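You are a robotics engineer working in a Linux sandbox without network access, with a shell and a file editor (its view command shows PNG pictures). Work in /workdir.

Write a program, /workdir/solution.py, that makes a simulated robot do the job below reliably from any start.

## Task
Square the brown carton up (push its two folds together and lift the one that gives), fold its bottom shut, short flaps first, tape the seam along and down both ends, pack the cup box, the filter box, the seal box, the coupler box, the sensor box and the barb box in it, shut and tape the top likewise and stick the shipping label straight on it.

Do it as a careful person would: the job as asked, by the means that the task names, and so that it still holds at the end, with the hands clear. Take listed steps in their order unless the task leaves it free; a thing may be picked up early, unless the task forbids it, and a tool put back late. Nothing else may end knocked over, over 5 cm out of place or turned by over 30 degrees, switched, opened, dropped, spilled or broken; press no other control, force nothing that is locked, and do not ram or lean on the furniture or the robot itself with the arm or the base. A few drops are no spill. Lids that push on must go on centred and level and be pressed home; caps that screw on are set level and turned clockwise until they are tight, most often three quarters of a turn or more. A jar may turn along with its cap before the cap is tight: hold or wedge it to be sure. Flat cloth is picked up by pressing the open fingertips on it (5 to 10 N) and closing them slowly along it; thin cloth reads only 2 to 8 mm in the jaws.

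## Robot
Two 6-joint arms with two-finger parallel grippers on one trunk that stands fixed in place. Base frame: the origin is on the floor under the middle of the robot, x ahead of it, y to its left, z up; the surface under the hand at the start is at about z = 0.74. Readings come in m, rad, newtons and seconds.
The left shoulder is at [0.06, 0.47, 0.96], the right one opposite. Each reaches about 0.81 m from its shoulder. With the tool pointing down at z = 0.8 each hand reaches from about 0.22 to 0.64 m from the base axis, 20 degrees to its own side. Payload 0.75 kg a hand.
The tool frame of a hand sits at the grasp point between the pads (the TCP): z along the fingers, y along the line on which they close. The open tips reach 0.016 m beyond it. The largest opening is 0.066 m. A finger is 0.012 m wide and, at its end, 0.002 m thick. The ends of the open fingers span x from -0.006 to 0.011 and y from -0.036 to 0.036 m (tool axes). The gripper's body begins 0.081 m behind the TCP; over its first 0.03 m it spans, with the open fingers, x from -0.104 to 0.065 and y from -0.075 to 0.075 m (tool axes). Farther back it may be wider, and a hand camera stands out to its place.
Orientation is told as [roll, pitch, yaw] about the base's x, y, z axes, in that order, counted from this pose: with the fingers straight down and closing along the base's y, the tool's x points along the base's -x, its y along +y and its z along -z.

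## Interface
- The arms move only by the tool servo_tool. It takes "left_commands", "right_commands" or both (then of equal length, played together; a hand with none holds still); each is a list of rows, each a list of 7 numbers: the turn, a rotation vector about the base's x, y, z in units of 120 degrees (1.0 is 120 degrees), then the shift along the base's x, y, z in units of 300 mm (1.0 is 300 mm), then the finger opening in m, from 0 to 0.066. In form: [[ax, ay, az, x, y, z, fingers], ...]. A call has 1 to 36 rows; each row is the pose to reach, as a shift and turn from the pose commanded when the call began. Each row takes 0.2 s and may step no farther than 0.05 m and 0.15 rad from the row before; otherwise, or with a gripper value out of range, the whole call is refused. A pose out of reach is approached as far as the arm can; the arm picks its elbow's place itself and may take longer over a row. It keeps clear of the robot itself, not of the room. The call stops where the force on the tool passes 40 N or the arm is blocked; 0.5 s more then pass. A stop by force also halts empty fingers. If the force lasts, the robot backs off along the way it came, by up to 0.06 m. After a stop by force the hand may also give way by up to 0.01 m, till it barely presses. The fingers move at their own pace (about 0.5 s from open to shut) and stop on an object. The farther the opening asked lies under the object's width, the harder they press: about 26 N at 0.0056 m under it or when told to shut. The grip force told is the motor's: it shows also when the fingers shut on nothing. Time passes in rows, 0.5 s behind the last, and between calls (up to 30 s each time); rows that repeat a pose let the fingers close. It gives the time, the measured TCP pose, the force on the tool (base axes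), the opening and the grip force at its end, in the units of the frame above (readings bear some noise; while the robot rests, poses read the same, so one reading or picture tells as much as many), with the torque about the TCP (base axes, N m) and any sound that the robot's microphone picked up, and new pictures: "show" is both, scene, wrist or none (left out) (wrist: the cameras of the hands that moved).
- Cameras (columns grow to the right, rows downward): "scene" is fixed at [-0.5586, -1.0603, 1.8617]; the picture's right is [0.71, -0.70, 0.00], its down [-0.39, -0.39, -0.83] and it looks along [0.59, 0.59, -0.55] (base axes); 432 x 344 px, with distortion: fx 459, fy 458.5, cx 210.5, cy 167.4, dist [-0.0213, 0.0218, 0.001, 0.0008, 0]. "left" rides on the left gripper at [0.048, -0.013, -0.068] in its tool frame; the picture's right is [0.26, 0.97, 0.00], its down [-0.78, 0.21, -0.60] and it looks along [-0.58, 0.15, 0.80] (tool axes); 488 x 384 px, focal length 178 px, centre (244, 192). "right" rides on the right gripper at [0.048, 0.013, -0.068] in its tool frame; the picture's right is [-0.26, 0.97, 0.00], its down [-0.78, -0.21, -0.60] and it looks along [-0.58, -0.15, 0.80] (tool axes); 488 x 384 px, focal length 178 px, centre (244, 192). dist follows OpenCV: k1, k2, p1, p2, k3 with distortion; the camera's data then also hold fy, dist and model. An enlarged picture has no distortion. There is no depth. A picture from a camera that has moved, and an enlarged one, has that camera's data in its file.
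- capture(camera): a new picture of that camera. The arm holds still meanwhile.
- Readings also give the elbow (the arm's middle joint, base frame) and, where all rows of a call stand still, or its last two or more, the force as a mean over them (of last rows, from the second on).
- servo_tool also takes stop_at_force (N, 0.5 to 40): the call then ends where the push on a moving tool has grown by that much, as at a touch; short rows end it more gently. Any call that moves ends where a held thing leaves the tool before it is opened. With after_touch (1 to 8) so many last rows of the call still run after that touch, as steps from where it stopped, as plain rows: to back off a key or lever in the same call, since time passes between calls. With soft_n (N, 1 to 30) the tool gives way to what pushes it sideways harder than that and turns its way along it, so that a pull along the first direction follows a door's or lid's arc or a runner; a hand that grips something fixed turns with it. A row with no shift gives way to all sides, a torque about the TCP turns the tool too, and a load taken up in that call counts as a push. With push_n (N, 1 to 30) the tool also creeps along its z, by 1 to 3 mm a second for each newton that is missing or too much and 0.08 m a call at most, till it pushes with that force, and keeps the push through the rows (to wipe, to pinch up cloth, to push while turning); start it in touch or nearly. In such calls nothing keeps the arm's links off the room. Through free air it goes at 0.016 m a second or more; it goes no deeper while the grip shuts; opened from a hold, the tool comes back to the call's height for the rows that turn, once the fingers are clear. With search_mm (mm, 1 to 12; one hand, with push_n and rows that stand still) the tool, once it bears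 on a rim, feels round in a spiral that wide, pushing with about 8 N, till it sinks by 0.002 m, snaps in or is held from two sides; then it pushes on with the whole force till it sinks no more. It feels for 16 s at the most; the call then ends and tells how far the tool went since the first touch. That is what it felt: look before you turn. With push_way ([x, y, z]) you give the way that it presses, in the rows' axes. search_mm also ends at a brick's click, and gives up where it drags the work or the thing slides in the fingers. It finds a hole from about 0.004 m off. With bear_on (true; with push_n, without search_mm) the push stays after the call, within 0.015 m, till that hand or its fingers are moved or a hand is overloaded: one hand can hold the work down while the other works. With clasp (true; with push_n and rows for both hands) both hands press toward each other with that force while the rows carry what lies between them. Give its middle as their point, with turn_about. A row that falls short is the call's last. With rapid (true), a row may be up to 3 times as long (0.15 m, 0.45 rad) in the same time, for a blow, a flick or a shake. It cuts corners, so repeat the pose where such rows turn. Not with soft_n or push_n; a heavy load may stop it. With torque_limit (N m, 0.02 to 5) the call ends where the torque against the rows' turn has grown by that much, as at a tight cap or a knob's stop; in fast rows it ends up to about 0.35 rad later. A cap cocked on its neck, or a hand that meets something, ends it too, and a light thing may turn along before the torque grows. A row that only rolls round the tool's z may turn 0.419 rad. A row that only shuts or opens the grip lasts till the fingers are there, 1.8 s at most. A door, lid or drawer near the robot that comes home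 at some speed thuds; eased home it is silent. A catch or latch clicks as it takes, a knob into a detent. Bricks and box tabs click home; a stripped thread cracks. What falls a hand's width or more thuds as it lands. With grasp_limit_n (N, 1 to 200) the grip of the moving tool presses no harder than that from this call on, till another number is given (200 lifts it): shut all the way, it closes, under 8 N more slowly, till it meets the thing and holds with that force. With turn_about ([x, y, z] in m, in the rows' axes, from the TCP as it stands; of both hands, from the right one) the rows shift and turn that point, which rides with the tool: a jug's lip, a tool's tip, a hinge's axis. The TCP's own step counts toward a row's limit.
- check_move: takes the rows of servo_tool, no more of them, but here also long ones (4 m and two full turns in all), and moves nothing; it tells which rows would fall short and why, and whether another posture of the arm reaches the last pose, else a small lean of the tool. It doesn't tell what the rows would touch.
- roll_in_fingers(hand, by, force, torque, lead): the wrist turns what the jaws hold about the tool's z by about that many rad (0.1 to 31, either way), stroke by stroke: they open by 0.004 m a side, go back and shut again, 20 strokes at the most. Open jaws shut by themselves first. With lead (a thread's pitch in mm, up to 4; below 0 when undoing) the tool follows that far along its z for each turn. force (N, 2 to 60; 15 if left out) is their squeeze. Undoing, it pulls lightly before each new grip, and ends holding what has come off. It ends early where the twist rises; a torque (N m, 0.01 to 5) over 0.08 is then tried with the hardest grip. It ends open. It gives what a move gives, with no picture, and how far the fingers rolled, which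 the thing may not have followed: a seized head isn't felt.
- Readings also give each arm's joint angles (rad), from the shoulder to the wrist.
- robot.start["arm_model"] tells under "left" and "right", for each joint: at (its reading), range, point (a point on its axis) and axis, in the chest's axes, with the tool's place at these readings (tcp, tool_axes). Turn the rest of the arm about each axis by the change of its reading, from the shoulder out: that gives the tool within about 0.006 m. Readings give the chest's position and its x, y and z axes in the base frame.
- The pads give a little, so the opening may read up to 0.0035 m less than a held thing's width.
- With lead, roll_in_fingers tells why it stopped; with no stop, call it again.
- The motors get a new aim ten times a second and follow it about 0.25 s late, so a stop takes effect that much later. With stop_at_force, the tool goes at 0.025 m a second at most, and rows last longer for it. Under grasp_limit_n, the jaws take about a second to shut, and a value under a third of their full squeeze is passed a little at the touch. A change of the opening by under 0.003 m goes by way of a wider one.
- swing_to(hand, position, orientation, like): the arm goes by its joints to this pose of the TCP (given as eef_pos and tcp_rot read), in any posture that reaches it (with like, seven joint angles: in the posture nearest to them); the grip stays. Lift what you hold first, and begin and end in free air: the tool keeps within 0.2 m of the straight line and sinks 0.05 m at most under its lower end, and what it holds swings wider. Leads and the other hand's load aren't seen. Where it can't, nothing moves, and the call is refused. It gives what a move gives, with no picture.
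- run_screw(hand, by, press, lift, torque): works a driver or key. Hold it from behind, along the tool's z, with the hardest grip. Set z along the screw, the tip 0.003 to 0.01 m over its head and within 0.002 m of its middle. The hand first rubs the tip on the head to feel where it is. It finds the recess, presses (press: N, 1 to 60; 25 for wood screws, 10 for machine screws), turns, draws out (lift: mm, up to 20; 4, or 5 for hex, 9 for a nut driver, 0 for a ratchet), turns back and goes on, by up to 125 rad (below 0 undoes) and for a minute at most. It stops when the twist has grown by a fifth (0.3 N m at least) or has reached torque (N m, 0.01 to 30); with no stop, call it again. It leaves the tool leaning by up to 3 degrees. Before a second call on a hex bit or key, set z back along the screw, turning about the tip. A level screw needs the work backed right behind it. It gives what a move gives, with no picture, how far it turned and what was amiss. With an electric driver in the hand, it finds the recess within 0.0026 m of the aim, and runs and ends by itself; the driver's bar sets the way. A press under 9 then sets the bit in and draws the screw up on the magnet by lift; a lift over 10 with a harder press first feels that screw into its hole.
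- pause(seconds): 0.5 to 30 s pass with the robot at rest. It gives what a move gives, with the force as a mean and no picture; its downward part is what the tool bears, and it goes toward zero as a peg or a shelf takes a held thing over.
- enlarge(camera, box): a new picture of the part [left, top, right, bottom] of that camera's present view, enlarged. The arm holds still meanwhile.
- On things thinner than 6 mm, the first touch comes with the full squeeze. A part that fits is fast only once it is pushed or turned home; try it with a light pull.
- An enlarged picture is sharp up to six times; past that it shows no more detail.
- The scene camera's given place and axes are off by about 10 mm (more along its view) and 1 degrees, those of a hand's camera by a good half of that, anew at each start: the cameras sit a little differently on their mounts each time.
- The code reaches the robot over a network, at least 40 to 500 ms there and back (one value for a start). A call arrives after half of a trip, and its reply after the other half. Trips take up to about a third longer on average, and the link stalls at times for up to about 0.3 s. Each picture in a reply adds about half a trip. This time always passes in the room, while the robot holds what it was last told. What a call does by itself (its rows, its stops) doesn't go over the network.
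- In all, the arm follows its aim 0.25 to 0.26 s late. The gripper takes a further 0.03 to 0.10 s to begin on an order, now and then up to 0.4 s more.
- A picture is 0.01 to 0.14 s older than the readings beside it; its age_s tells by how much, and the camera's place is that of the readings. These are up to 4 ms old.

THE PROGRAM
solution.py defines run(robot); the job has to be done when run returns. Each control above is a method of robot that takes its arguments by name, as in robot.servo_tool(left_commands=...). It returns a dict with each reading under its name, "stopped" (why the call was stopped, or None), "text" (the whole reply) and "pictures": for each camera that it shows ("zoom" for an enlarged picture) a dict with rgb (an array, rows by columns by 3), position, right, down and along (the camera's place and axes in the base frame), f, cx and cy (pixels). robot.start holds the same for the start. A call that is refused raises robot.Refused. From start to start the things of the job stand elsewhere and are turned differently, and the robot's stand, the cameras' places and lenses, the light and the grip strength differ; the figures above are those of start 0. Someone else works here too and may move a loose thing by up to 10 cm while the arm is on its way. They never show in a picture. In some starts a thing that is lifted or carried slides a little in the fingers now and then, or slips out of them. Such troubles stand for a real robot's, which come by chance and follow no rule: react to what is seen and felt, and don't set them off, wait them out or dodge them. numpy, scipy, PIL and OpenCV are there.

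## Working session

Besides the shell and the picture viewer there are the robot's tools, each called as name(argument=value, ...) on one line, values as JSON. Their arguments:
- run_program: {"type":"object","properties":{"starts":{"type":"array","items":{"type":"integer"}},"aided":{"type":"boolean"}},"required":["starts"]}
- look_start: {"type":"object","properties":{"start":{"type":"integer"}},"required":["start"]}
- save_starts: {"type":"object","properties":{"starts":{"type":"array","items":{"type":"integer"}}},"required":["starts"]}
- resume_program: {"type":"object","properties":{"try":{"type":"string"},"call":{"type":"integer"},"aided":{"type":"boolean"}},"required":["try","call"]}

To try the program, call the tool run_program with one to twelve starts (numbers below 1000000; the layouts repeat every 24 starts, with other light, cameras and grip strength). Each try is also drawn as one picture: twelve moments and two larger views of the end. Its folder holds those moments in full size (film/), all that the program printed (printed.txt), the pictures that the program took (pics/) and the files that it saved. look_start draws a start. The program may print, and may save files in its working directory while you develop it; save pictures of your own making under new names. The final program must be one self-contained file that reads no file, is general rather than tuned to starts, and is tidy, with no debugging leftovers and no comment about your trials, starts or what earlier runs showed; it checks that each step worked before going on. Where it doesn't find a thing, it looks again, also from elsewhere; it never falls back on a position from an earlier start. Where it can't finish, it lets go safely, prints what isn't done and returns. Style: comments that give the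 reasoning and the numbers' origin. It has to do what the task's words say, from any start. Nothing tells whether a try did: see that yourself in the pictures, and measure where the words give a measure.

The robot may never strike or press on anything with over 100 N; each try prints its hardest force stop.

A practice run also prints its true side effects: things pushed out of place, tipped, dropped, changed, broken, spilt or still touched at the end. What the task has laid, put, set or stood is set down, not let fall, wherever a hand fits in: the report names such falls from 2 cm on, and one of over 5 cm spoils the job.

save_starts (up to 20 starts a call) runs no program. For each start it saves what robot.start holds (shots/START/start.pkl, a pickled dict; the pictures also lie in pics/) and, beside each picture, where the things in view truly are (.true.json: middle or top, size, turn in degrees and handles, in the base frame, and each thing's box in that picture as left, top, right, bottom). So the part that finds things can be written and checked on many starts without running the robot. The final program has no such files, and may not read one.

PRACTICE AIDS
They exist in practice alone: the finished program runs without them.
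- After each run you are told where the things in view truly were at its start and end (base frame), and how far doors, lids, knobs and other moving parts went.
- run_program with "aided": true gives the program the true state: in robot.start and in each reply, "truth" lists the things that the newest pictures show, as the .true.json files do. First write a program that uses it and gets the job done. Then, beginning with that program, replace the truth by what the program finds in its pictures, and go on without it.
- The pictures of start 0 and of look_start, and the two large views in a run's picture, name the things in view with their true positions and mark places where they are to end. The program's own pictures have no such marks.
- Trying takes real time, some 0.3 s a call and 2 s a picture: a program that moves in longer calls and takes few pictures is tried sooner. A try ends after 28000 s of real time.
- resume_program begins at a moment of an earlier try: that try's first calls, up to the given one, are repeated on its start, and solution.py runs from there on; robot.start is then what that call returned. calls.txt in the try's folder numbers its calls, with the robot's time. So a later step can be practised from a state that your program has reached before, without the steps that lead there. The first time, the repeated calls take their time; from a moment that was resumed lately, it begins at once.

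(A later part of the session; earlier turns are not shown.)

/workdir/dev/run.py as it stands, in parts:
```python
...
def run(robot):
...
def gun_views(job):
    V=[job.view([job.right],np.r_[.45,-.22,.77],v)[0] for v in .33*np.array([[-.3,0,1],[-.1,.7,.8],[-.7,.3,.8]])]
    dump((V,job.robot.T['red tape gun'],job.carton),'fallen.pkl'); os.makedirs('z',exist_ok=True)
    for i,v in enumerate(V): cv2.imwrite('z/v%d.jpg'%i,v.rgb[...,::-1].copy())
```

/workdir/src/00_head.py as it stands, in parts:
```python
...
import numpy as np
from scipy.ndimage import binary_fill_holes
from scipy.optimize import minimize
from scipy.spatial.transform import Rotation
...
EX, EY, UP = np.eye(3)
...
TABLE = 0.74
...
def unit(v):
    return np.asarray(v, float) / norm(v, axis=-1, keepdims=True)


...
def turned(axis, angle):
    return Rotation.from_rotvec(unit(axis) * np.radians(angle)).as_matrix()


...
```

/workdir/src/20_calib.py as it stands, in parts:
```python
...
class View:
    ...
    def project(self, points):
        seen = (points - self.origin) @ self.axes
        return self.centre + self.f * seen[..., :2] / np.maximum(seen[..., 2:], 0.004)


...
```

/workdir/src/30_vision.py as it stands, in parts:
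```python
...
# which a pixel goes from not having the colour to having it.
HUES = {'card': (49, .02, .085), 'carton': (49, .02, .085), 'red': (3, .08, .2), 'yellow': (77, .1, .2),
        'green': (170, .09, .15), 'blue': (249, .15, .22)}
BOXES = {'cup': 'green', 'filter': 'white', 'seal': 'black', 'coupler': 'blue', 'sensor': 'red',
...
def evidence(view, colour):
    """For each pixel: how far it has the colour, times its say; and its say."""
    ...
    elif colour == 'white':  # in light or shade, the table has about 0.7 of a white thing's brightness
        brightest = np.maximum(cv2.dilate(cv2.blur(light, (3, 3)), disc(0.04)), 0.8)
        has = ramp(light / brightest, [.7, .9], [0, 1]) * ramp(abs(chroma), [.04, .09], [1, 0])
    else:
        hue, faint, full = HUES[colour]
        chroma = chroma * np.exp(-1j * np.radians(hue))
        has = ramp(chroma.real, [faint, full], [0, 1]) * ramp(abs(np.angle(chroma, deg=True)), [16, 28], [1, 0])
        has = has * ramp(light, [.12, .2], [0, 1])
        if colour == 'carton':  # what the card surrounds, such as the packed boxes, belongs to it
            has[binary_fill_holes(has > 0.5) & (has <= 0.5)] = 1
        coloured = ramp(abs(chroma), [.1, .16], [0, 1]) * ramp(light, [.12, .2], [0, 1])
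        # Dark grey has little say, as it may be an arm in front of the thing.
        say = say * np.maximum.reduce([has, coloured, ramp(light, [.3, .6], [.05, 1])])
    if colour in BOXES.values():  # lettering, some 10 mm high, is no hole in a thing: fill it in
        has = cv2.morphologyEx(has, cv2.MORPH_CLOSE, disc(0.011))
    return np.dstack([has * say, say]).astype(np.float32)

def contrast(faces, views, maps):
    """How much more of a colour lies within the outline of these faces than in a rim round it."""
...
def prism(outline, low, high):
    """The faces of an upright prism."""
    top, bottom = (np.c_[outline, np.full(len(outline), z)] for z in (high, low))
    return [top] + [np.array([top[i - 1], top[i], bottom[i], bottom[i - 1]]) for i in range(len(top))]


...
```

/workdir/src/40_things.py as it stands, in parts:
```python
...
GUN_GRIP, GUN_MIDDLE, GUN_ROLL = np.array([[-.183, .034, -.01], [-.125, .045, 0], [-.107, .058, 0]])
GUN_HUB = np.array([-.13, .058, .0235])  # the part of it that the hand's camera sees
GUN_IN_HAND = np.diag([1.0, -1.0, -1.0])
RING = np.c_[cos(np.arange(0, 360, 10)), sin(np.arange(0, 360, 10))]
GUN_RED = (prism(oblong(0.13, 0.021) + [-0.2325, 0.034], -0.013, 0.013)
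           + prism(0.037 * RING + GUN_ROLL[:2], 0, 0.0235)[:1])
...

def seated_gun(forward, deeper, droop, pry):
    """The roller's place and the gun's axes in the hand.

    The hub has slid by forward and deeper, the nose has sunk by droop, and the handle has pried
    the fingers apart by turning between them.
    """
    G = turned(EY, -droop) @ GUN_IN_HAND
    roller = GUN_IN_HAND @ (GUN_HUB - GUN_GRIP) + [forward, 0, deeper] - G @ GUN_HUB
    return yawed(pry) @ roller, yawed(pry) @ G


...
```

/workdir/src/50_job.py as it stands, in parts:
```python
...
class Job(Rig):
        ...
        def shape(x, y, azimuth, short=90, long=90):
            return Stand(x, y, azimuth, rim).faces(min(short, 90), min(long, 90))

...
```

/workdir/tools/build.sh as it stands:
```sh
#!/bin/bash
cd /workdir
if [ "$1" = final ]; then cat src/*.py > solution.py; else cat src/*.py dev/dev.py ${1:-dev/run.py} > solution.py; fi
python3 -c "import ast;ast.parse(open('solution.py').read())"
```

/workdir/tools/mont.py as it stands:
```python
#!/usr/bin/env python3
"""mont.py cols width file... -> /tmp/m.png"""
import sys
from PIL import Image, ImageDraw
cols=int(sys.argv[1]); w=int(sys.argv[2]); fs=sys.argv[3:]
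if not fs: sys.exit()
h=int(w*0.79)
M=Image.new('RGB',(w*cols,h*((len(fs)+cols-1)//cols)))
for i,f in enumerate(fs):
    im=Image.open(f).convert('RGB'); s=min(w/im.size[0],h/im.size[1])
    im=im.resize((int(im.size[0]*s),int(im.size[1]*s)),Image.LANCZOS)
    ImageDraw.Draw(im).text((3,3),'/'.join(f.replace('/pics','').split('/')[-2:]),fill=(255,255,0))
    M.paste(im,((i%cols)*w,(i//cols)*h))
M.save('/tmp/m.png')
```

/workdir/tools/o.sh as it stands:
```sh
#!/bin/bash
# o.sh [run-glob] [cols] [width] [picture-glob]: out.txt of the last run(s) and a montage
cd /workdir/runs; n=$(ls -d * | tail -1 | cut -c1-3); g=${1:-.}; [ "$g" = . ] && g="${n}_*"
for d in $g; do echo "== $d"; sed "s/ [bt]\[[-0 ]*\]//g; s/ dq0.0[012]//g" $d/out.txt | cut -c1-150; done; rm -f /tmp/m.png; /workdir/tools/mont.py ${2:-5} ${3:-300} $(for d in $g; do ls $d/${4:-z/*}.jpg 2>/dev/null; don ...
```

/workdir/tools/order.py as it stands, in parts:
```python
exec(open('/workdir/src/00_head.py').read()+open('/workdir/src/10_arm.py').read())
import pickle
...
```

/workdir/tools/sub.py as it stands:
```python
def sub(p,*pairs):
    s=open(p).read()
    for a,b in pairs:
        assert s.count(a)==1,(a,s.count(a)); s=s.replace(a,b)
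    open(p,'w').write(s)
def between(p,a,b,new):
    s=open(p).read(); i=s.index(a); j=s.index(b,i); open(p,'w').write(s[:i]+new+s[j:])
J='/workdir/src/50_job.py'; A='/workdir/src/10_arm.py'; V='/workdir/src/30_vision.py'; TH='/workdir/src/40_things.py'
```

resume_program(try="079_start34", call=174, aided=true)

```text
start 34: the program ran to its end; ended at 440 s after 17 calls; force stops 0; side effects: carton back bottom is still touched; carton front bottom is still touched; picture: runs/084_start34/film.png
truly, at the start (base frame, m): brown carton middle [0.379, 0.09, 0.742], turned -90.0 degrees; cup box middle [0.592, 0.485, 0.765], turned -171.0 degrees; brown carton inside top [0.336, 0.09, 0.823], turned -90.0 degrees; filter box middle [0.497, 0.474, 0.765], turned -178.0 degrees; seal box middle [0.601, 0.405, 0.765], turned -176.0 degrees; coupler box middle [0.505, 0.395, 0.765], turned -169.0 degrees; sensor box middle [0.609, 0.326, 0.765], turned -170.0 degrees; barb box middle [0.514, 0.315, 0.765], turned -177.0 degrees; shipping label middle [0.422, -0.43, 0.815], turned -90.0 degrees; brown carton front bottom flap middle [0.29, 0.09, 0.742], turned to 0.0 degrees (shut 90.0, open 0.0); brown carton back bottom flap middle [0.29, -0.07, 0.751], turned to 0.0 degrees (shut 90.0, open 0.0); brown carton left bottom flap middle [0.294, 0.12, 0.748], turned to 0.0 degrees (shut 90.0, open 0.0); brown carton back wall middle [0.378, -0.07, 0.751], turned to 178.0 degrees (shut 90.0, open 0.0); brown carton left wall middle [0.378, 0.12, 0.748], turned to 2.0 degrees (shut 90.0, open 0.0); brown carton front top flap middle [0.467, 0.09, 0.742], turned to 0.0 degrees (shut 90.0, open 0.0); brown carton left top flap middle [0.463, 0.12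, 0.748], turned to 0.0 degrees (shut 90.0, open 0.0)
truly, at the end (base frame, m): brown carton middle [0.347, -0.063, 0.869], turned -33.0 degrees; cup box middle [0.592, 0.485, 0.765], turned -171.0 degrees; brown carton inside top [0.391, 0.006, 0.911], turned -33.0 degrees; filter box middle [0.497, 0.474, 0.765], turned -178.0 degrees; seal box middle [0.601, 0.405, 0.765], turned -176.0 degrees; coupler box middle [0.505, 0.395, 0.765], turned -169.0 degrees; sensor box middle [0.609, 0.326, 0.765], turned -170.0 degrees; barb box middle [0.514, 0.315, 0.765], turned -177.0 degrees; shipping label middle [0.422, -0.43, 0.815], turned -90.0 degrees; brown carton left bottom flap middle [0.333, 0.042, 0.913], turned to 90.0 degrees (shut 90.0, open 0.0); brown carton left wall middle [0.299, 0.065, 0.869], turned to 88.3 degrees (shut 90.0, open 0.0); brown carton back bottom flap middle [0.417, 0.038, 0.917], turned to 90.3 degrees (shut 90.0, open 0.0); brown carton front bottom flap middle [0.369, -0.029, 0.917], turned to 90.3 degrees (shut 90.0, open 0.0); brown carton back wall middle [0.439, 0.072, 0.869], turned to 91.7 degrees (shut 90.0, open 0.0); brown carton left top flap middle [0.299, 0.065, 0.784], turned to -0.0 degrees (shut 90.0, open 0.0); brown carton right bottom flap middle [0.453, -0.033, 0.913], turned to 90.0 degrees (shut 90.0, open 0.0)
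truly, parts that move: brown carton front bottom flap turns from 90 (shut) to 0 (open) degrees: 0 at the start, 0 to 90.3 on the way, 90.3 at the end; brown carton back bottom flap turns from 90 (shut) to 0 (open) degrees: 0 at the start, 0 to 90.3 on the way, 90.3 at the end; brown carton left bottom flap turns from 90 (shut) to 0 (open) degrees: 0 at the start, 0 to 90 on the way, 90 at the end; brown carton back wall turns from 90 (shut) to 0 (open) degrees: 178 at the start, 91.3 to 178 on the way, 91.7 at the end; brown carton left wall turns from 90 (shut) to 0 (open) degrees: 2 at the start, 2 to 88.7 on the way, 88.3 at the end; brown carton front top flap turns from 90 (shut) to 0 (open) degrees: 0 at the start, 0 to 0 on the way, 0 at the end; brown carton left top flap turns from 90 (shut) to 0 (open) degrees: 0 at the start, 0 to 0 on the way, -0 at the end; brown carton right bottom flap turns from 90 (shut) to 0 (open) degrees: 90 at the start, 90 to 90 on the way, 90 at the end
```

resume_program(try="074_start19", call=425, aided=true)

```text
start 19: the program ran to its end; ended at 989 s after 16 calls; force stops 0; side effects: carton back top is still touched; carton front top is still touched; picture: runs/085_start19/film.png
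truly, at the start (base frame, m): brown carton middle [0.509, 0.18, 0.742], turned -90.0 degrees; cup box middle [0.673, 0.538, 0.765], turned -171.0 degrees; brown carton inside top [0.467, 0.18, 0.823], turned -90.0 degrees; filter box middle [0.577, 0.527, 0.765], turned -178.0 degrees; seal box middle [0.681, 0.458, 0.765], turned -176.0 degrees; coupler box middle [0.586, 0.448, 0.765], turned -169.0 degrees; sensor box middle [0.69, 0.379, 0.765], turned -170.0 degrees; barb box middle [0.595, 0.368, 0.765], turned -177.0 degrees; shipping label middle [0.47, -0.457, 0.815], turned -72.0 degrees; brown carton back bottom flap middle [0.421, 0.02, 0.751], turned to 0.0 degrees (shut 90.0, open 0.0); brown carton back wall middle [0.51, 0.02, 0.751], turned to 178.0 degrees (shut 90.0, open 0.0); brown carton front bottom flap middle [0.421, 0.18, 0.742], turned to 0.0 degrees (shut 90.0, open 0.0); brown carton left bottom flap middle [0.424, 0.21, 0.748], turned to 0.0 degrees (shut 90.0, open 0.0); parts board middle [0.633, 0.461, 0.744], turned -174.0 degrees; brown carton back top flap middle [0.599, 0.02, 0.751], turned to 0.0 degrees (shut 90.0, open 0.0); brown carton left wall middle [0.509, 0.21, 0.748], turned to 2.0 degrees (shut 90.0, open 0.0)
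truly, at the end (base frame, m): brown carton middle [0.456, 0.048, 0.79], turned -38.0 degrees; shipping label middle [0.47, -0.457, 0.815], turned -72.0 degrees; brown carton left top flap middle [0.352, 0.027, 0.834], turned to 90.0 degrees (shut 90.0, open 0.0); brown carton left wall middle [0.319, 0.052, 0.79], turned to 88.6 degrees (shut 90.0, open 0.0); brown carton front top flap middle [0.431, 0.016, 0.838], turned to 90.3 degrees (shut 90.0, open 0.0); brown carton back top flap middle [0.383, -0.051, 0.838], turned to 90.3 degrees (shut 90.0, open 0.0); brown carton back wall middle [0.358, -0.083, 0.79], turned to 91.4 degrees (shut 90.0, open 0.0); brown carton right top flap middle [0.463, -0.062, 0.834], turned to 90.0 degrees (shut 90.0, open 0.0); brown carton right wall middle [0.495, -0.087, 0.79], turned to 88.6 degrees (shut 90.0, open 0.0); red tape gun middle [0.619, -0.17, 0.827], turned 139.0 degrees; label feeder middle [0.494, -0.449, 0.777], turned -72.0 degrees
truly, parts that move: brown carton back bottom flap turns from 90 (shut) to 0 (open) degrees: 0 at the start, 0 to 0 on the way, 0 at the end; brown carton back wall turns from 90 (shut) to 0 (open) degrees: 178 at the start, 91.4 to 178 on the way, 91.4 at the end; brown carton front bottom flap turns from 90 (shut) to 0 (open) degrees: 0 at the start, 0 to 0 on the way, 0 at the end; brown carton left bottom flap turns from 90 (shut) to 0 (open) degrees: 0 at the start, 0 to 0 on the way, 0 at the end; brown carton back top flap turns from 90 (shut) to 0 (open) degrees: 0 at the start, 0 to 90.3 on the way, 90.3 at the end; brown carton left wall turns from 90 (shut) to 0 (open) degrees: 2 at the start, 2 to 88.6 on the way, 88.6 at the end; brown carton left top flap turns from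 90 (shut) to 0 (open) degrees: 90 at the start, 90 to 90 on the way, 90 at the end; brown carton front top flap turns from 90 (shut) to 0 (open) degrees: 90.3 at the start, 90.3 to 90.3 on the way, 90.3 at the end
```

```bash
cd /workdir; tools/o.sh '08[2-5]_*' 5 300
```

```text
== 082_start34
resumed 174 dt -0.3 dq 0.002
GUN None
GUN None
real 64s
== 083_start34
resumed 174 dt -0.3 dq 0.002
 thudGUN None
GUN None
real 73s
== 084_start34
resumed 174 dt -0.3 dq 0.002
GUN None
GUN None
real 75s
== 085_start19
resumed 425 dt -0.2 dq 0.002
GUN {'centre': [0.617, -0.168, 0.827], 'yaw': 139.0, 'tilt': 90, 'foot_top_z': [0.671, 0.983], 'handles': [[0.654, -0.2, 0.908]]}
GUN {'centre': [0.619, -0.17, 0.827], 'yaw': 139.0, 'tilt': 90, 'foot_top_z': [0.671, 0.983], 'handles': [[0.656, -0.202, 0.908]]}
real 65s
```

View /tmp/m.png

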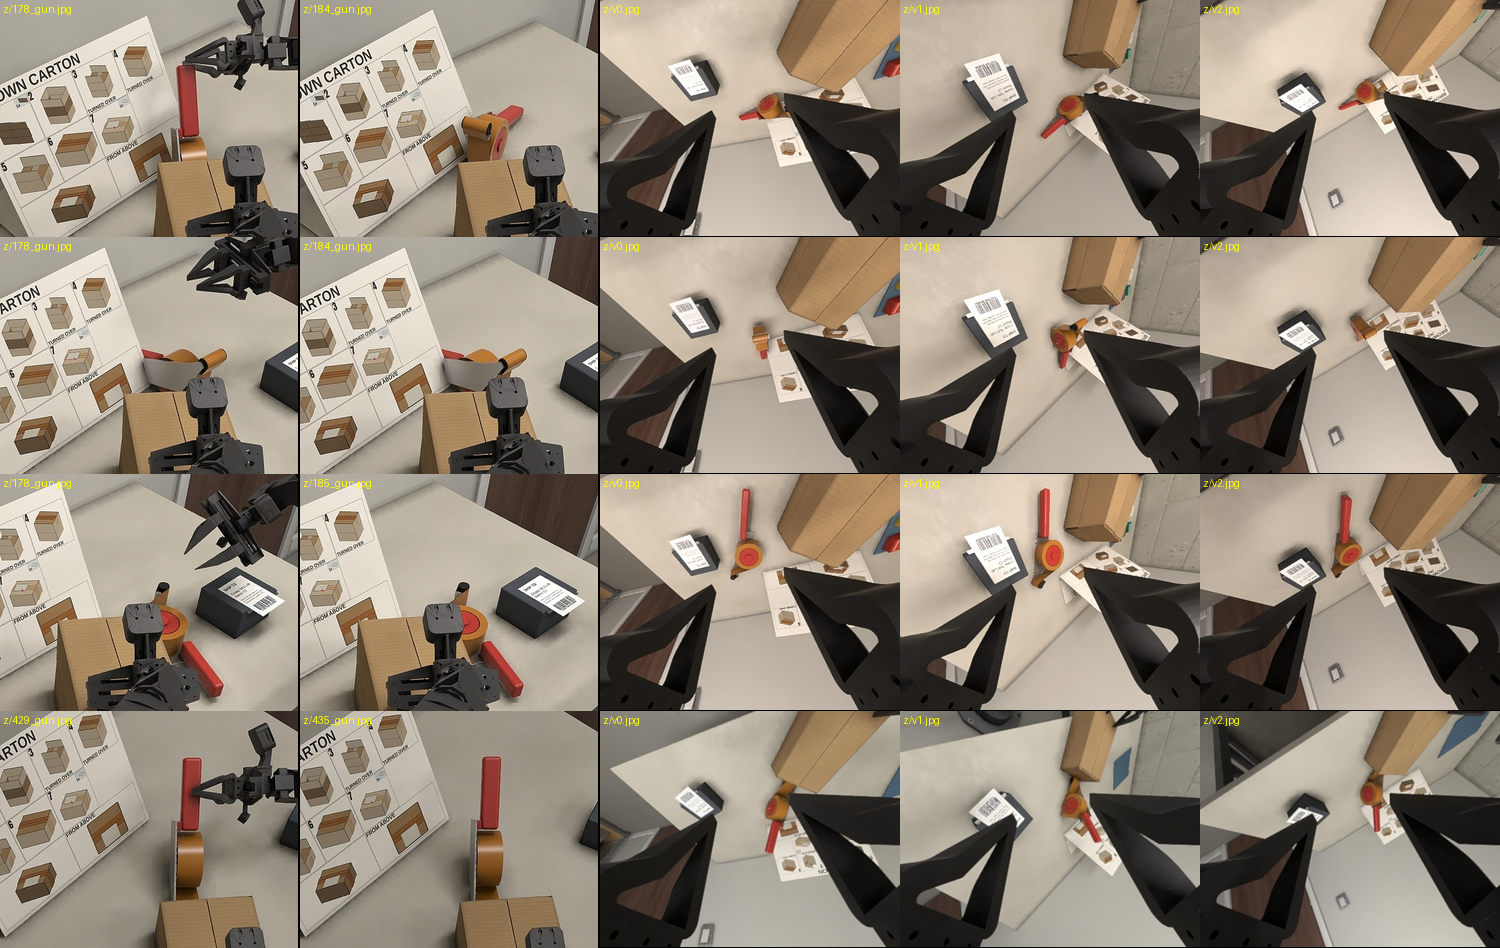

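```bash
cd /workdir; cat > /tmp/e.py <<'E'
exec(open('tools/sub.py').read())
sub('/workdir/src/00_head.py',("from scipy.ndimage import binary_fill_holes\n","from scipy import ndimage\n"))
sub(V,("binary_fill_holes","ndimage.binary_fill_holes"),
("""HUES = {'card': (49, .02, .085), 'carton': (49, .02, .085), 'red': (3, .08, .2), 'yellow': (77, .1, .2),
        'green': (170, .09, .15), 'blue': (249, .15, .22)}""","""HUES = {'card': (49, .02, .085), 'carton': (49, .02, .085), 'tape': (49, .1, .2), 'red': (3, .08, .2),
        'yellow': (77, .1, .2), 'green': (170, .09, .15), 'blue': (249, .15, .22)}"""),
("if colour == 'carton':  # what the card surrounds, such as the packed boxes, belongs to it","if colour in ('carton', 'tape'):  # what these surround belongs to them: packed boxes, the roll's hub"))
sub(TH,("def seated_gun(",'''def gun_frame(nose, down, roll):
    """The gun's axes with its nose this way, rolled by this angle from lying on its plate."""
    beside = unit(np.cross(nose, down))
    return np.column_stack([nose, beside, np.cross(nose, beside)]) @ turned(EX, roll)


def fallen_gun(views, around):
    """The middle of the handle, the nose's way and the roll, however the gun has landed; or None.

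    The handle is the long lump of space that is red in all views but one, in which it may be hidden.
    The outline of the roll of tape then tells which end is which, and which side is up.
    """
    steps = np.arange(-0.3, 0.3, 0.006)
    cells = np.stack(np.meshgrid(around[0] + steps, around[1] + steps, TABLE + steps[steps > 0]), -1)
    rows = cells.reshape(len(steps), -1, 3)
    red, say = sum(cv2.remap(evidence(view, 'red'), np.float32(view.project(rows)), None, cv2.INTER_LINEAR)
                   for view in views).reshape(-1, 2).T
    lumps, _ = ndimage.label(((red > 2.5) & (red > say - 1.2)).reshape(cells.shape[:3]))
    tape, maps = prism(0.0565 * RING + GUN_ROLL[:2], -0.024, 0.024), [evidence(view, 'tape') for view in views]
    best, found = 0.3, None
    for lump in np.flatnonzero(np.bincount(lumps.ravel()) > 100)[1:]:
        points = cells[lumps == lump]
        middle = points.mean(0)
        way = np.linalg.eigh(np.cov(points.T))[1][:, -1]
        for nose, roll in itertools.product((way, -way), (0, 90, -90, 180)):
            G = gun_frame(nose, -UP, roll)
            quality = contrast([middle + (face - GUN_HANDLE) @ G.T for face in tape], views, maps)
            if quality > best and np.ptp(points @ way) > 0.095:
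                best, found = quality, (middle, nose, roll)
    return found


def seated_gun('''),
("GUN_HUB = ","GUN_HANDLE = np.array([-.2325, .034, 0])\nGUN_HUB = "),("+ [-0.2325, 0.034],","+ GUN_HANDLE[:2],"))
E
python3 /tmp/e.py; python3 - <<'E'
p='/workdir/dev/run.py'; s=open(p).read()
s=s.replace("np.r_[.45,-.22,.77],v)[0] for v in .33*np.array([[-.3,0,1],[-.1,.7,.8],[-.7,.3,.8]])]","np.r_[job.gun[:2],.8],v)[0] for v in .25*np.array([[-.3,0,1],[-.25,.7,.75],[.1,1,.6],[-.9,.4,.7]])]")
open(p,'w').write(s)
E
cat > dev/cfg.py <<'E'
plan='gun_views(job)'
E
tools/build.sh; cat tools/load.py
```

```text
import glob,pickle,sys,time,os
exec(''.join(open(f).read() for f in sorted(glob.glob('/workdir/src/*.py'))))
np.set_printoptions(precision=2,suppress=True,linewidth=200)
def load(run,cal=True):
    log,T,start=pickle.load(open(run+'/data.pkl','rb')); arms={h:Arm(h) for h in ('left','right')}; V=[]
    if cal:
        for a,(o,m) in zip(arms.values(),pickle.load(open(run+'/cal%s.pkl'%os.environ.get('CAL',''),'rb'))): a.offset,a.mount=o,m
    for d in log:
        a=arms[d['h']]; a.reading=d['q']; a.gap=d['gap']; v=View(a,d); v.tag=d['tag']; V.append(v)
    return list(arms.values()),V,T
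RUNS=sorted(glob.glob('/workdir/runs/04[34]_*'))
def sheet(ims,cols,w=None,name='/tmp/m.png'):
    if w: ims=[cv2.resize(i,(w,int(w*i.shape[0]/i.shape[1])),interpolation=cv2.INTER_AREA) for i in ims]
    ims=ims+[0*ims[0]]*(-len(ims)%cols)
    cv2.imwrite(name,np.vstack([np.hstack(ims[i:i+cols]) for i in range(0,len(ims),cols)])[...,::-1])
def undump(f):
    class U(pickle.Unpickler):
        def persistent_load(s,n): return globals()[n]
    return U(open(f,'rb')).load()
```

resume_program(try="083_start34", call=184)

```text
start 34: the program ran to its end; ended at 439 s after 7 calls; force stops 0; side effects: carton back bottom is still touched; carton front bottom is still touched; picture: runs/086_start34/film.png
truly, at the start (base frame, m): brown carton middle [0.379, 0.09, 0.742], turned -90.0 degrees; cup box middle [0.592, 0.485, 0.765], turned -171.0 degrees; brown carton inside top [0.336, 0.09, 0.823], turned -90.0 degrees; filter box middle [0.497, 0.474, 0.765], turned -178.0 degrees; seal box middle [0.601, 0.405, 0.765], turned -176.0 degrees; coupler box middle [0.505, 0.395, 0.765], turned -169.0 degrees; sensor box middle [0.609, 0.326, 0.765], turned -170.0 degrees; barb box middle [0.514, 0.315, 0.765], turned -177.0 degrees; shipping label middle [0.422, -0.43, 0.815], turned -90.0 degrees; brown carton front bottom flap middle [0.29, 0.09, 0.742], turned to 0.0 degrees (shut 90.0, open 0.0); brown carton back bottom flap middle [0.29, -0.07, 0.751], turned to 0.0 degrees (shut 90.0, open 0.0); brown carton left bottom flap middle [0.294, 0.12, 0.748], turned to 0.0 degrees (shut 90.0, open 0.0); brown carton back wall middle [0.378, -0.07, 0.751], turned to 178.0 degrees (shut 90.0, open 0.0); brown carton left wall middle [0.378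, 0.12, 0.748], turned to 2.0 degrees (shut 90.0, open 0.0); brown carton front top flap middle [0.467, 0.09, 0.742], turned to 0.0 degrees (shut 90.0, open 0.0); brown carton left top flap middle [0.463, 0.12, 0.748], turned to 0.0 degrees (shut 90.0, open 0.0)
truly, at the end (base frame, m): brown carton middle [0.342, -0.064, 0.869], turned -35.0 degrees; cup box middle [0.592, 0.485, 0.765], turned -171.0 degrees; brown carton inside top [0.389, 0.003, 0.911], turned -35.0 degrees; filter box middle [0.497, 0.474, 0.765], turned -178.0 degrees; seal box middle [0.601, 0.405, 0.765], turned -176.0 degrees; coupler box middle [0.505, 0.395, 0.765], turned -169.0 degrees; sensor box middle [0.609, 0.326, 0.765], turned -170.0 degrees; barb box middle [0.514, 0.315, 0.765], turned -177.0 degrees; shipping label middle [0.422, -0.43, 0.815], turned -90.0 degrees; brown carton left bottom flap middle [0.332, 0.042, 0.913], turned to 90.0 degrees (shut 90.0, open 0.0); brown carton left wall middle [0.299, 0.066, 0.869], turned to 88.9 degrees (shut 90.0, open 0.0); brown carton back bottom flap middle [0.415, 0.035, 0.917], turned to 90.3 degrees (shut 90.0, open 0.0); brown carton front bottom flap middle [0.366, -0.031, 0.917], turned to 90.3 degrees (shut 90.0, open 0.0); brown carton back wall middle [0.438, 0.068, 0.869], turned to 91.1 degrees (shut 90.0, open 0.0); brown carton left top flap middle [0.299, 0.066, 0.784], turned to 0.0 degrees (shut 90.0, open 0.0); brown carton right bottom flap middle [0.449, -0.038, 0.913], turned to 90.0 degrees (shut 90.0, open 0.0)
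truly, parts that move: brown carton front bottom flap turns from 90 (shut) to 0 (open) degrees: 0 at the start, 0 to 90.3 on the way, 90.3 at the end; brown carton back bottom flap turns from 90 (shut) to 0 (open) degrees: 0 at the start, 0 to 90.3 on the way, 90.3 at the end; brown carton left bottom flap turns from 90 (shut) to 0 (open) degrees: 0 at the start, 0 to 90 on the way, 90 at the end; brown carton back wall turns from 90 (shut) to 0 (open) degrees: 178 at the start, 91.1 to 178 on the way, 91.1 at the end; brown carton left wall turns from 90 (shut) to 0 (open) degrees: 2 at the start, 2 to 88.9 on the way, 88.9 at the end; brown carton front top flap turns from 90 (shut) to 0 (open) degrees: 0 at the start, 0 to 0 on the way, 0 at the end; brown carton left top flap turns from 90 (shut) to 0 (open) degrees: 0 at the start, 0 to 0 on the way, 0 at the end; brown carton back top flap turns from 90 (shut) to 0 (open) degrees: -2.7 at the start, -2.7 to -2.7 on the way, -2.7 at the end
```

```bash
cd /workdir; ls; wc -l src/*.py dev/*.py; cat dev/cfg.py
```

```text
__pycache__
bak
dev
edges.pkl
exp
lay.pkl
lib.py
pics
runs
shots
solution.py
src
start0
states
tools
    73 src/00_head.py
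   331 src/10_arm.py
   102 src/20_calib.py
   123 src/30_vision.py
   186 src/40_things.py
   908 src/50_job.py
     1 dev/cfg.py
    18 dev/collect.py
    27 dev/dev.py
   157 dev/run.py
  1926 total
plan='gun_views(job)'
```

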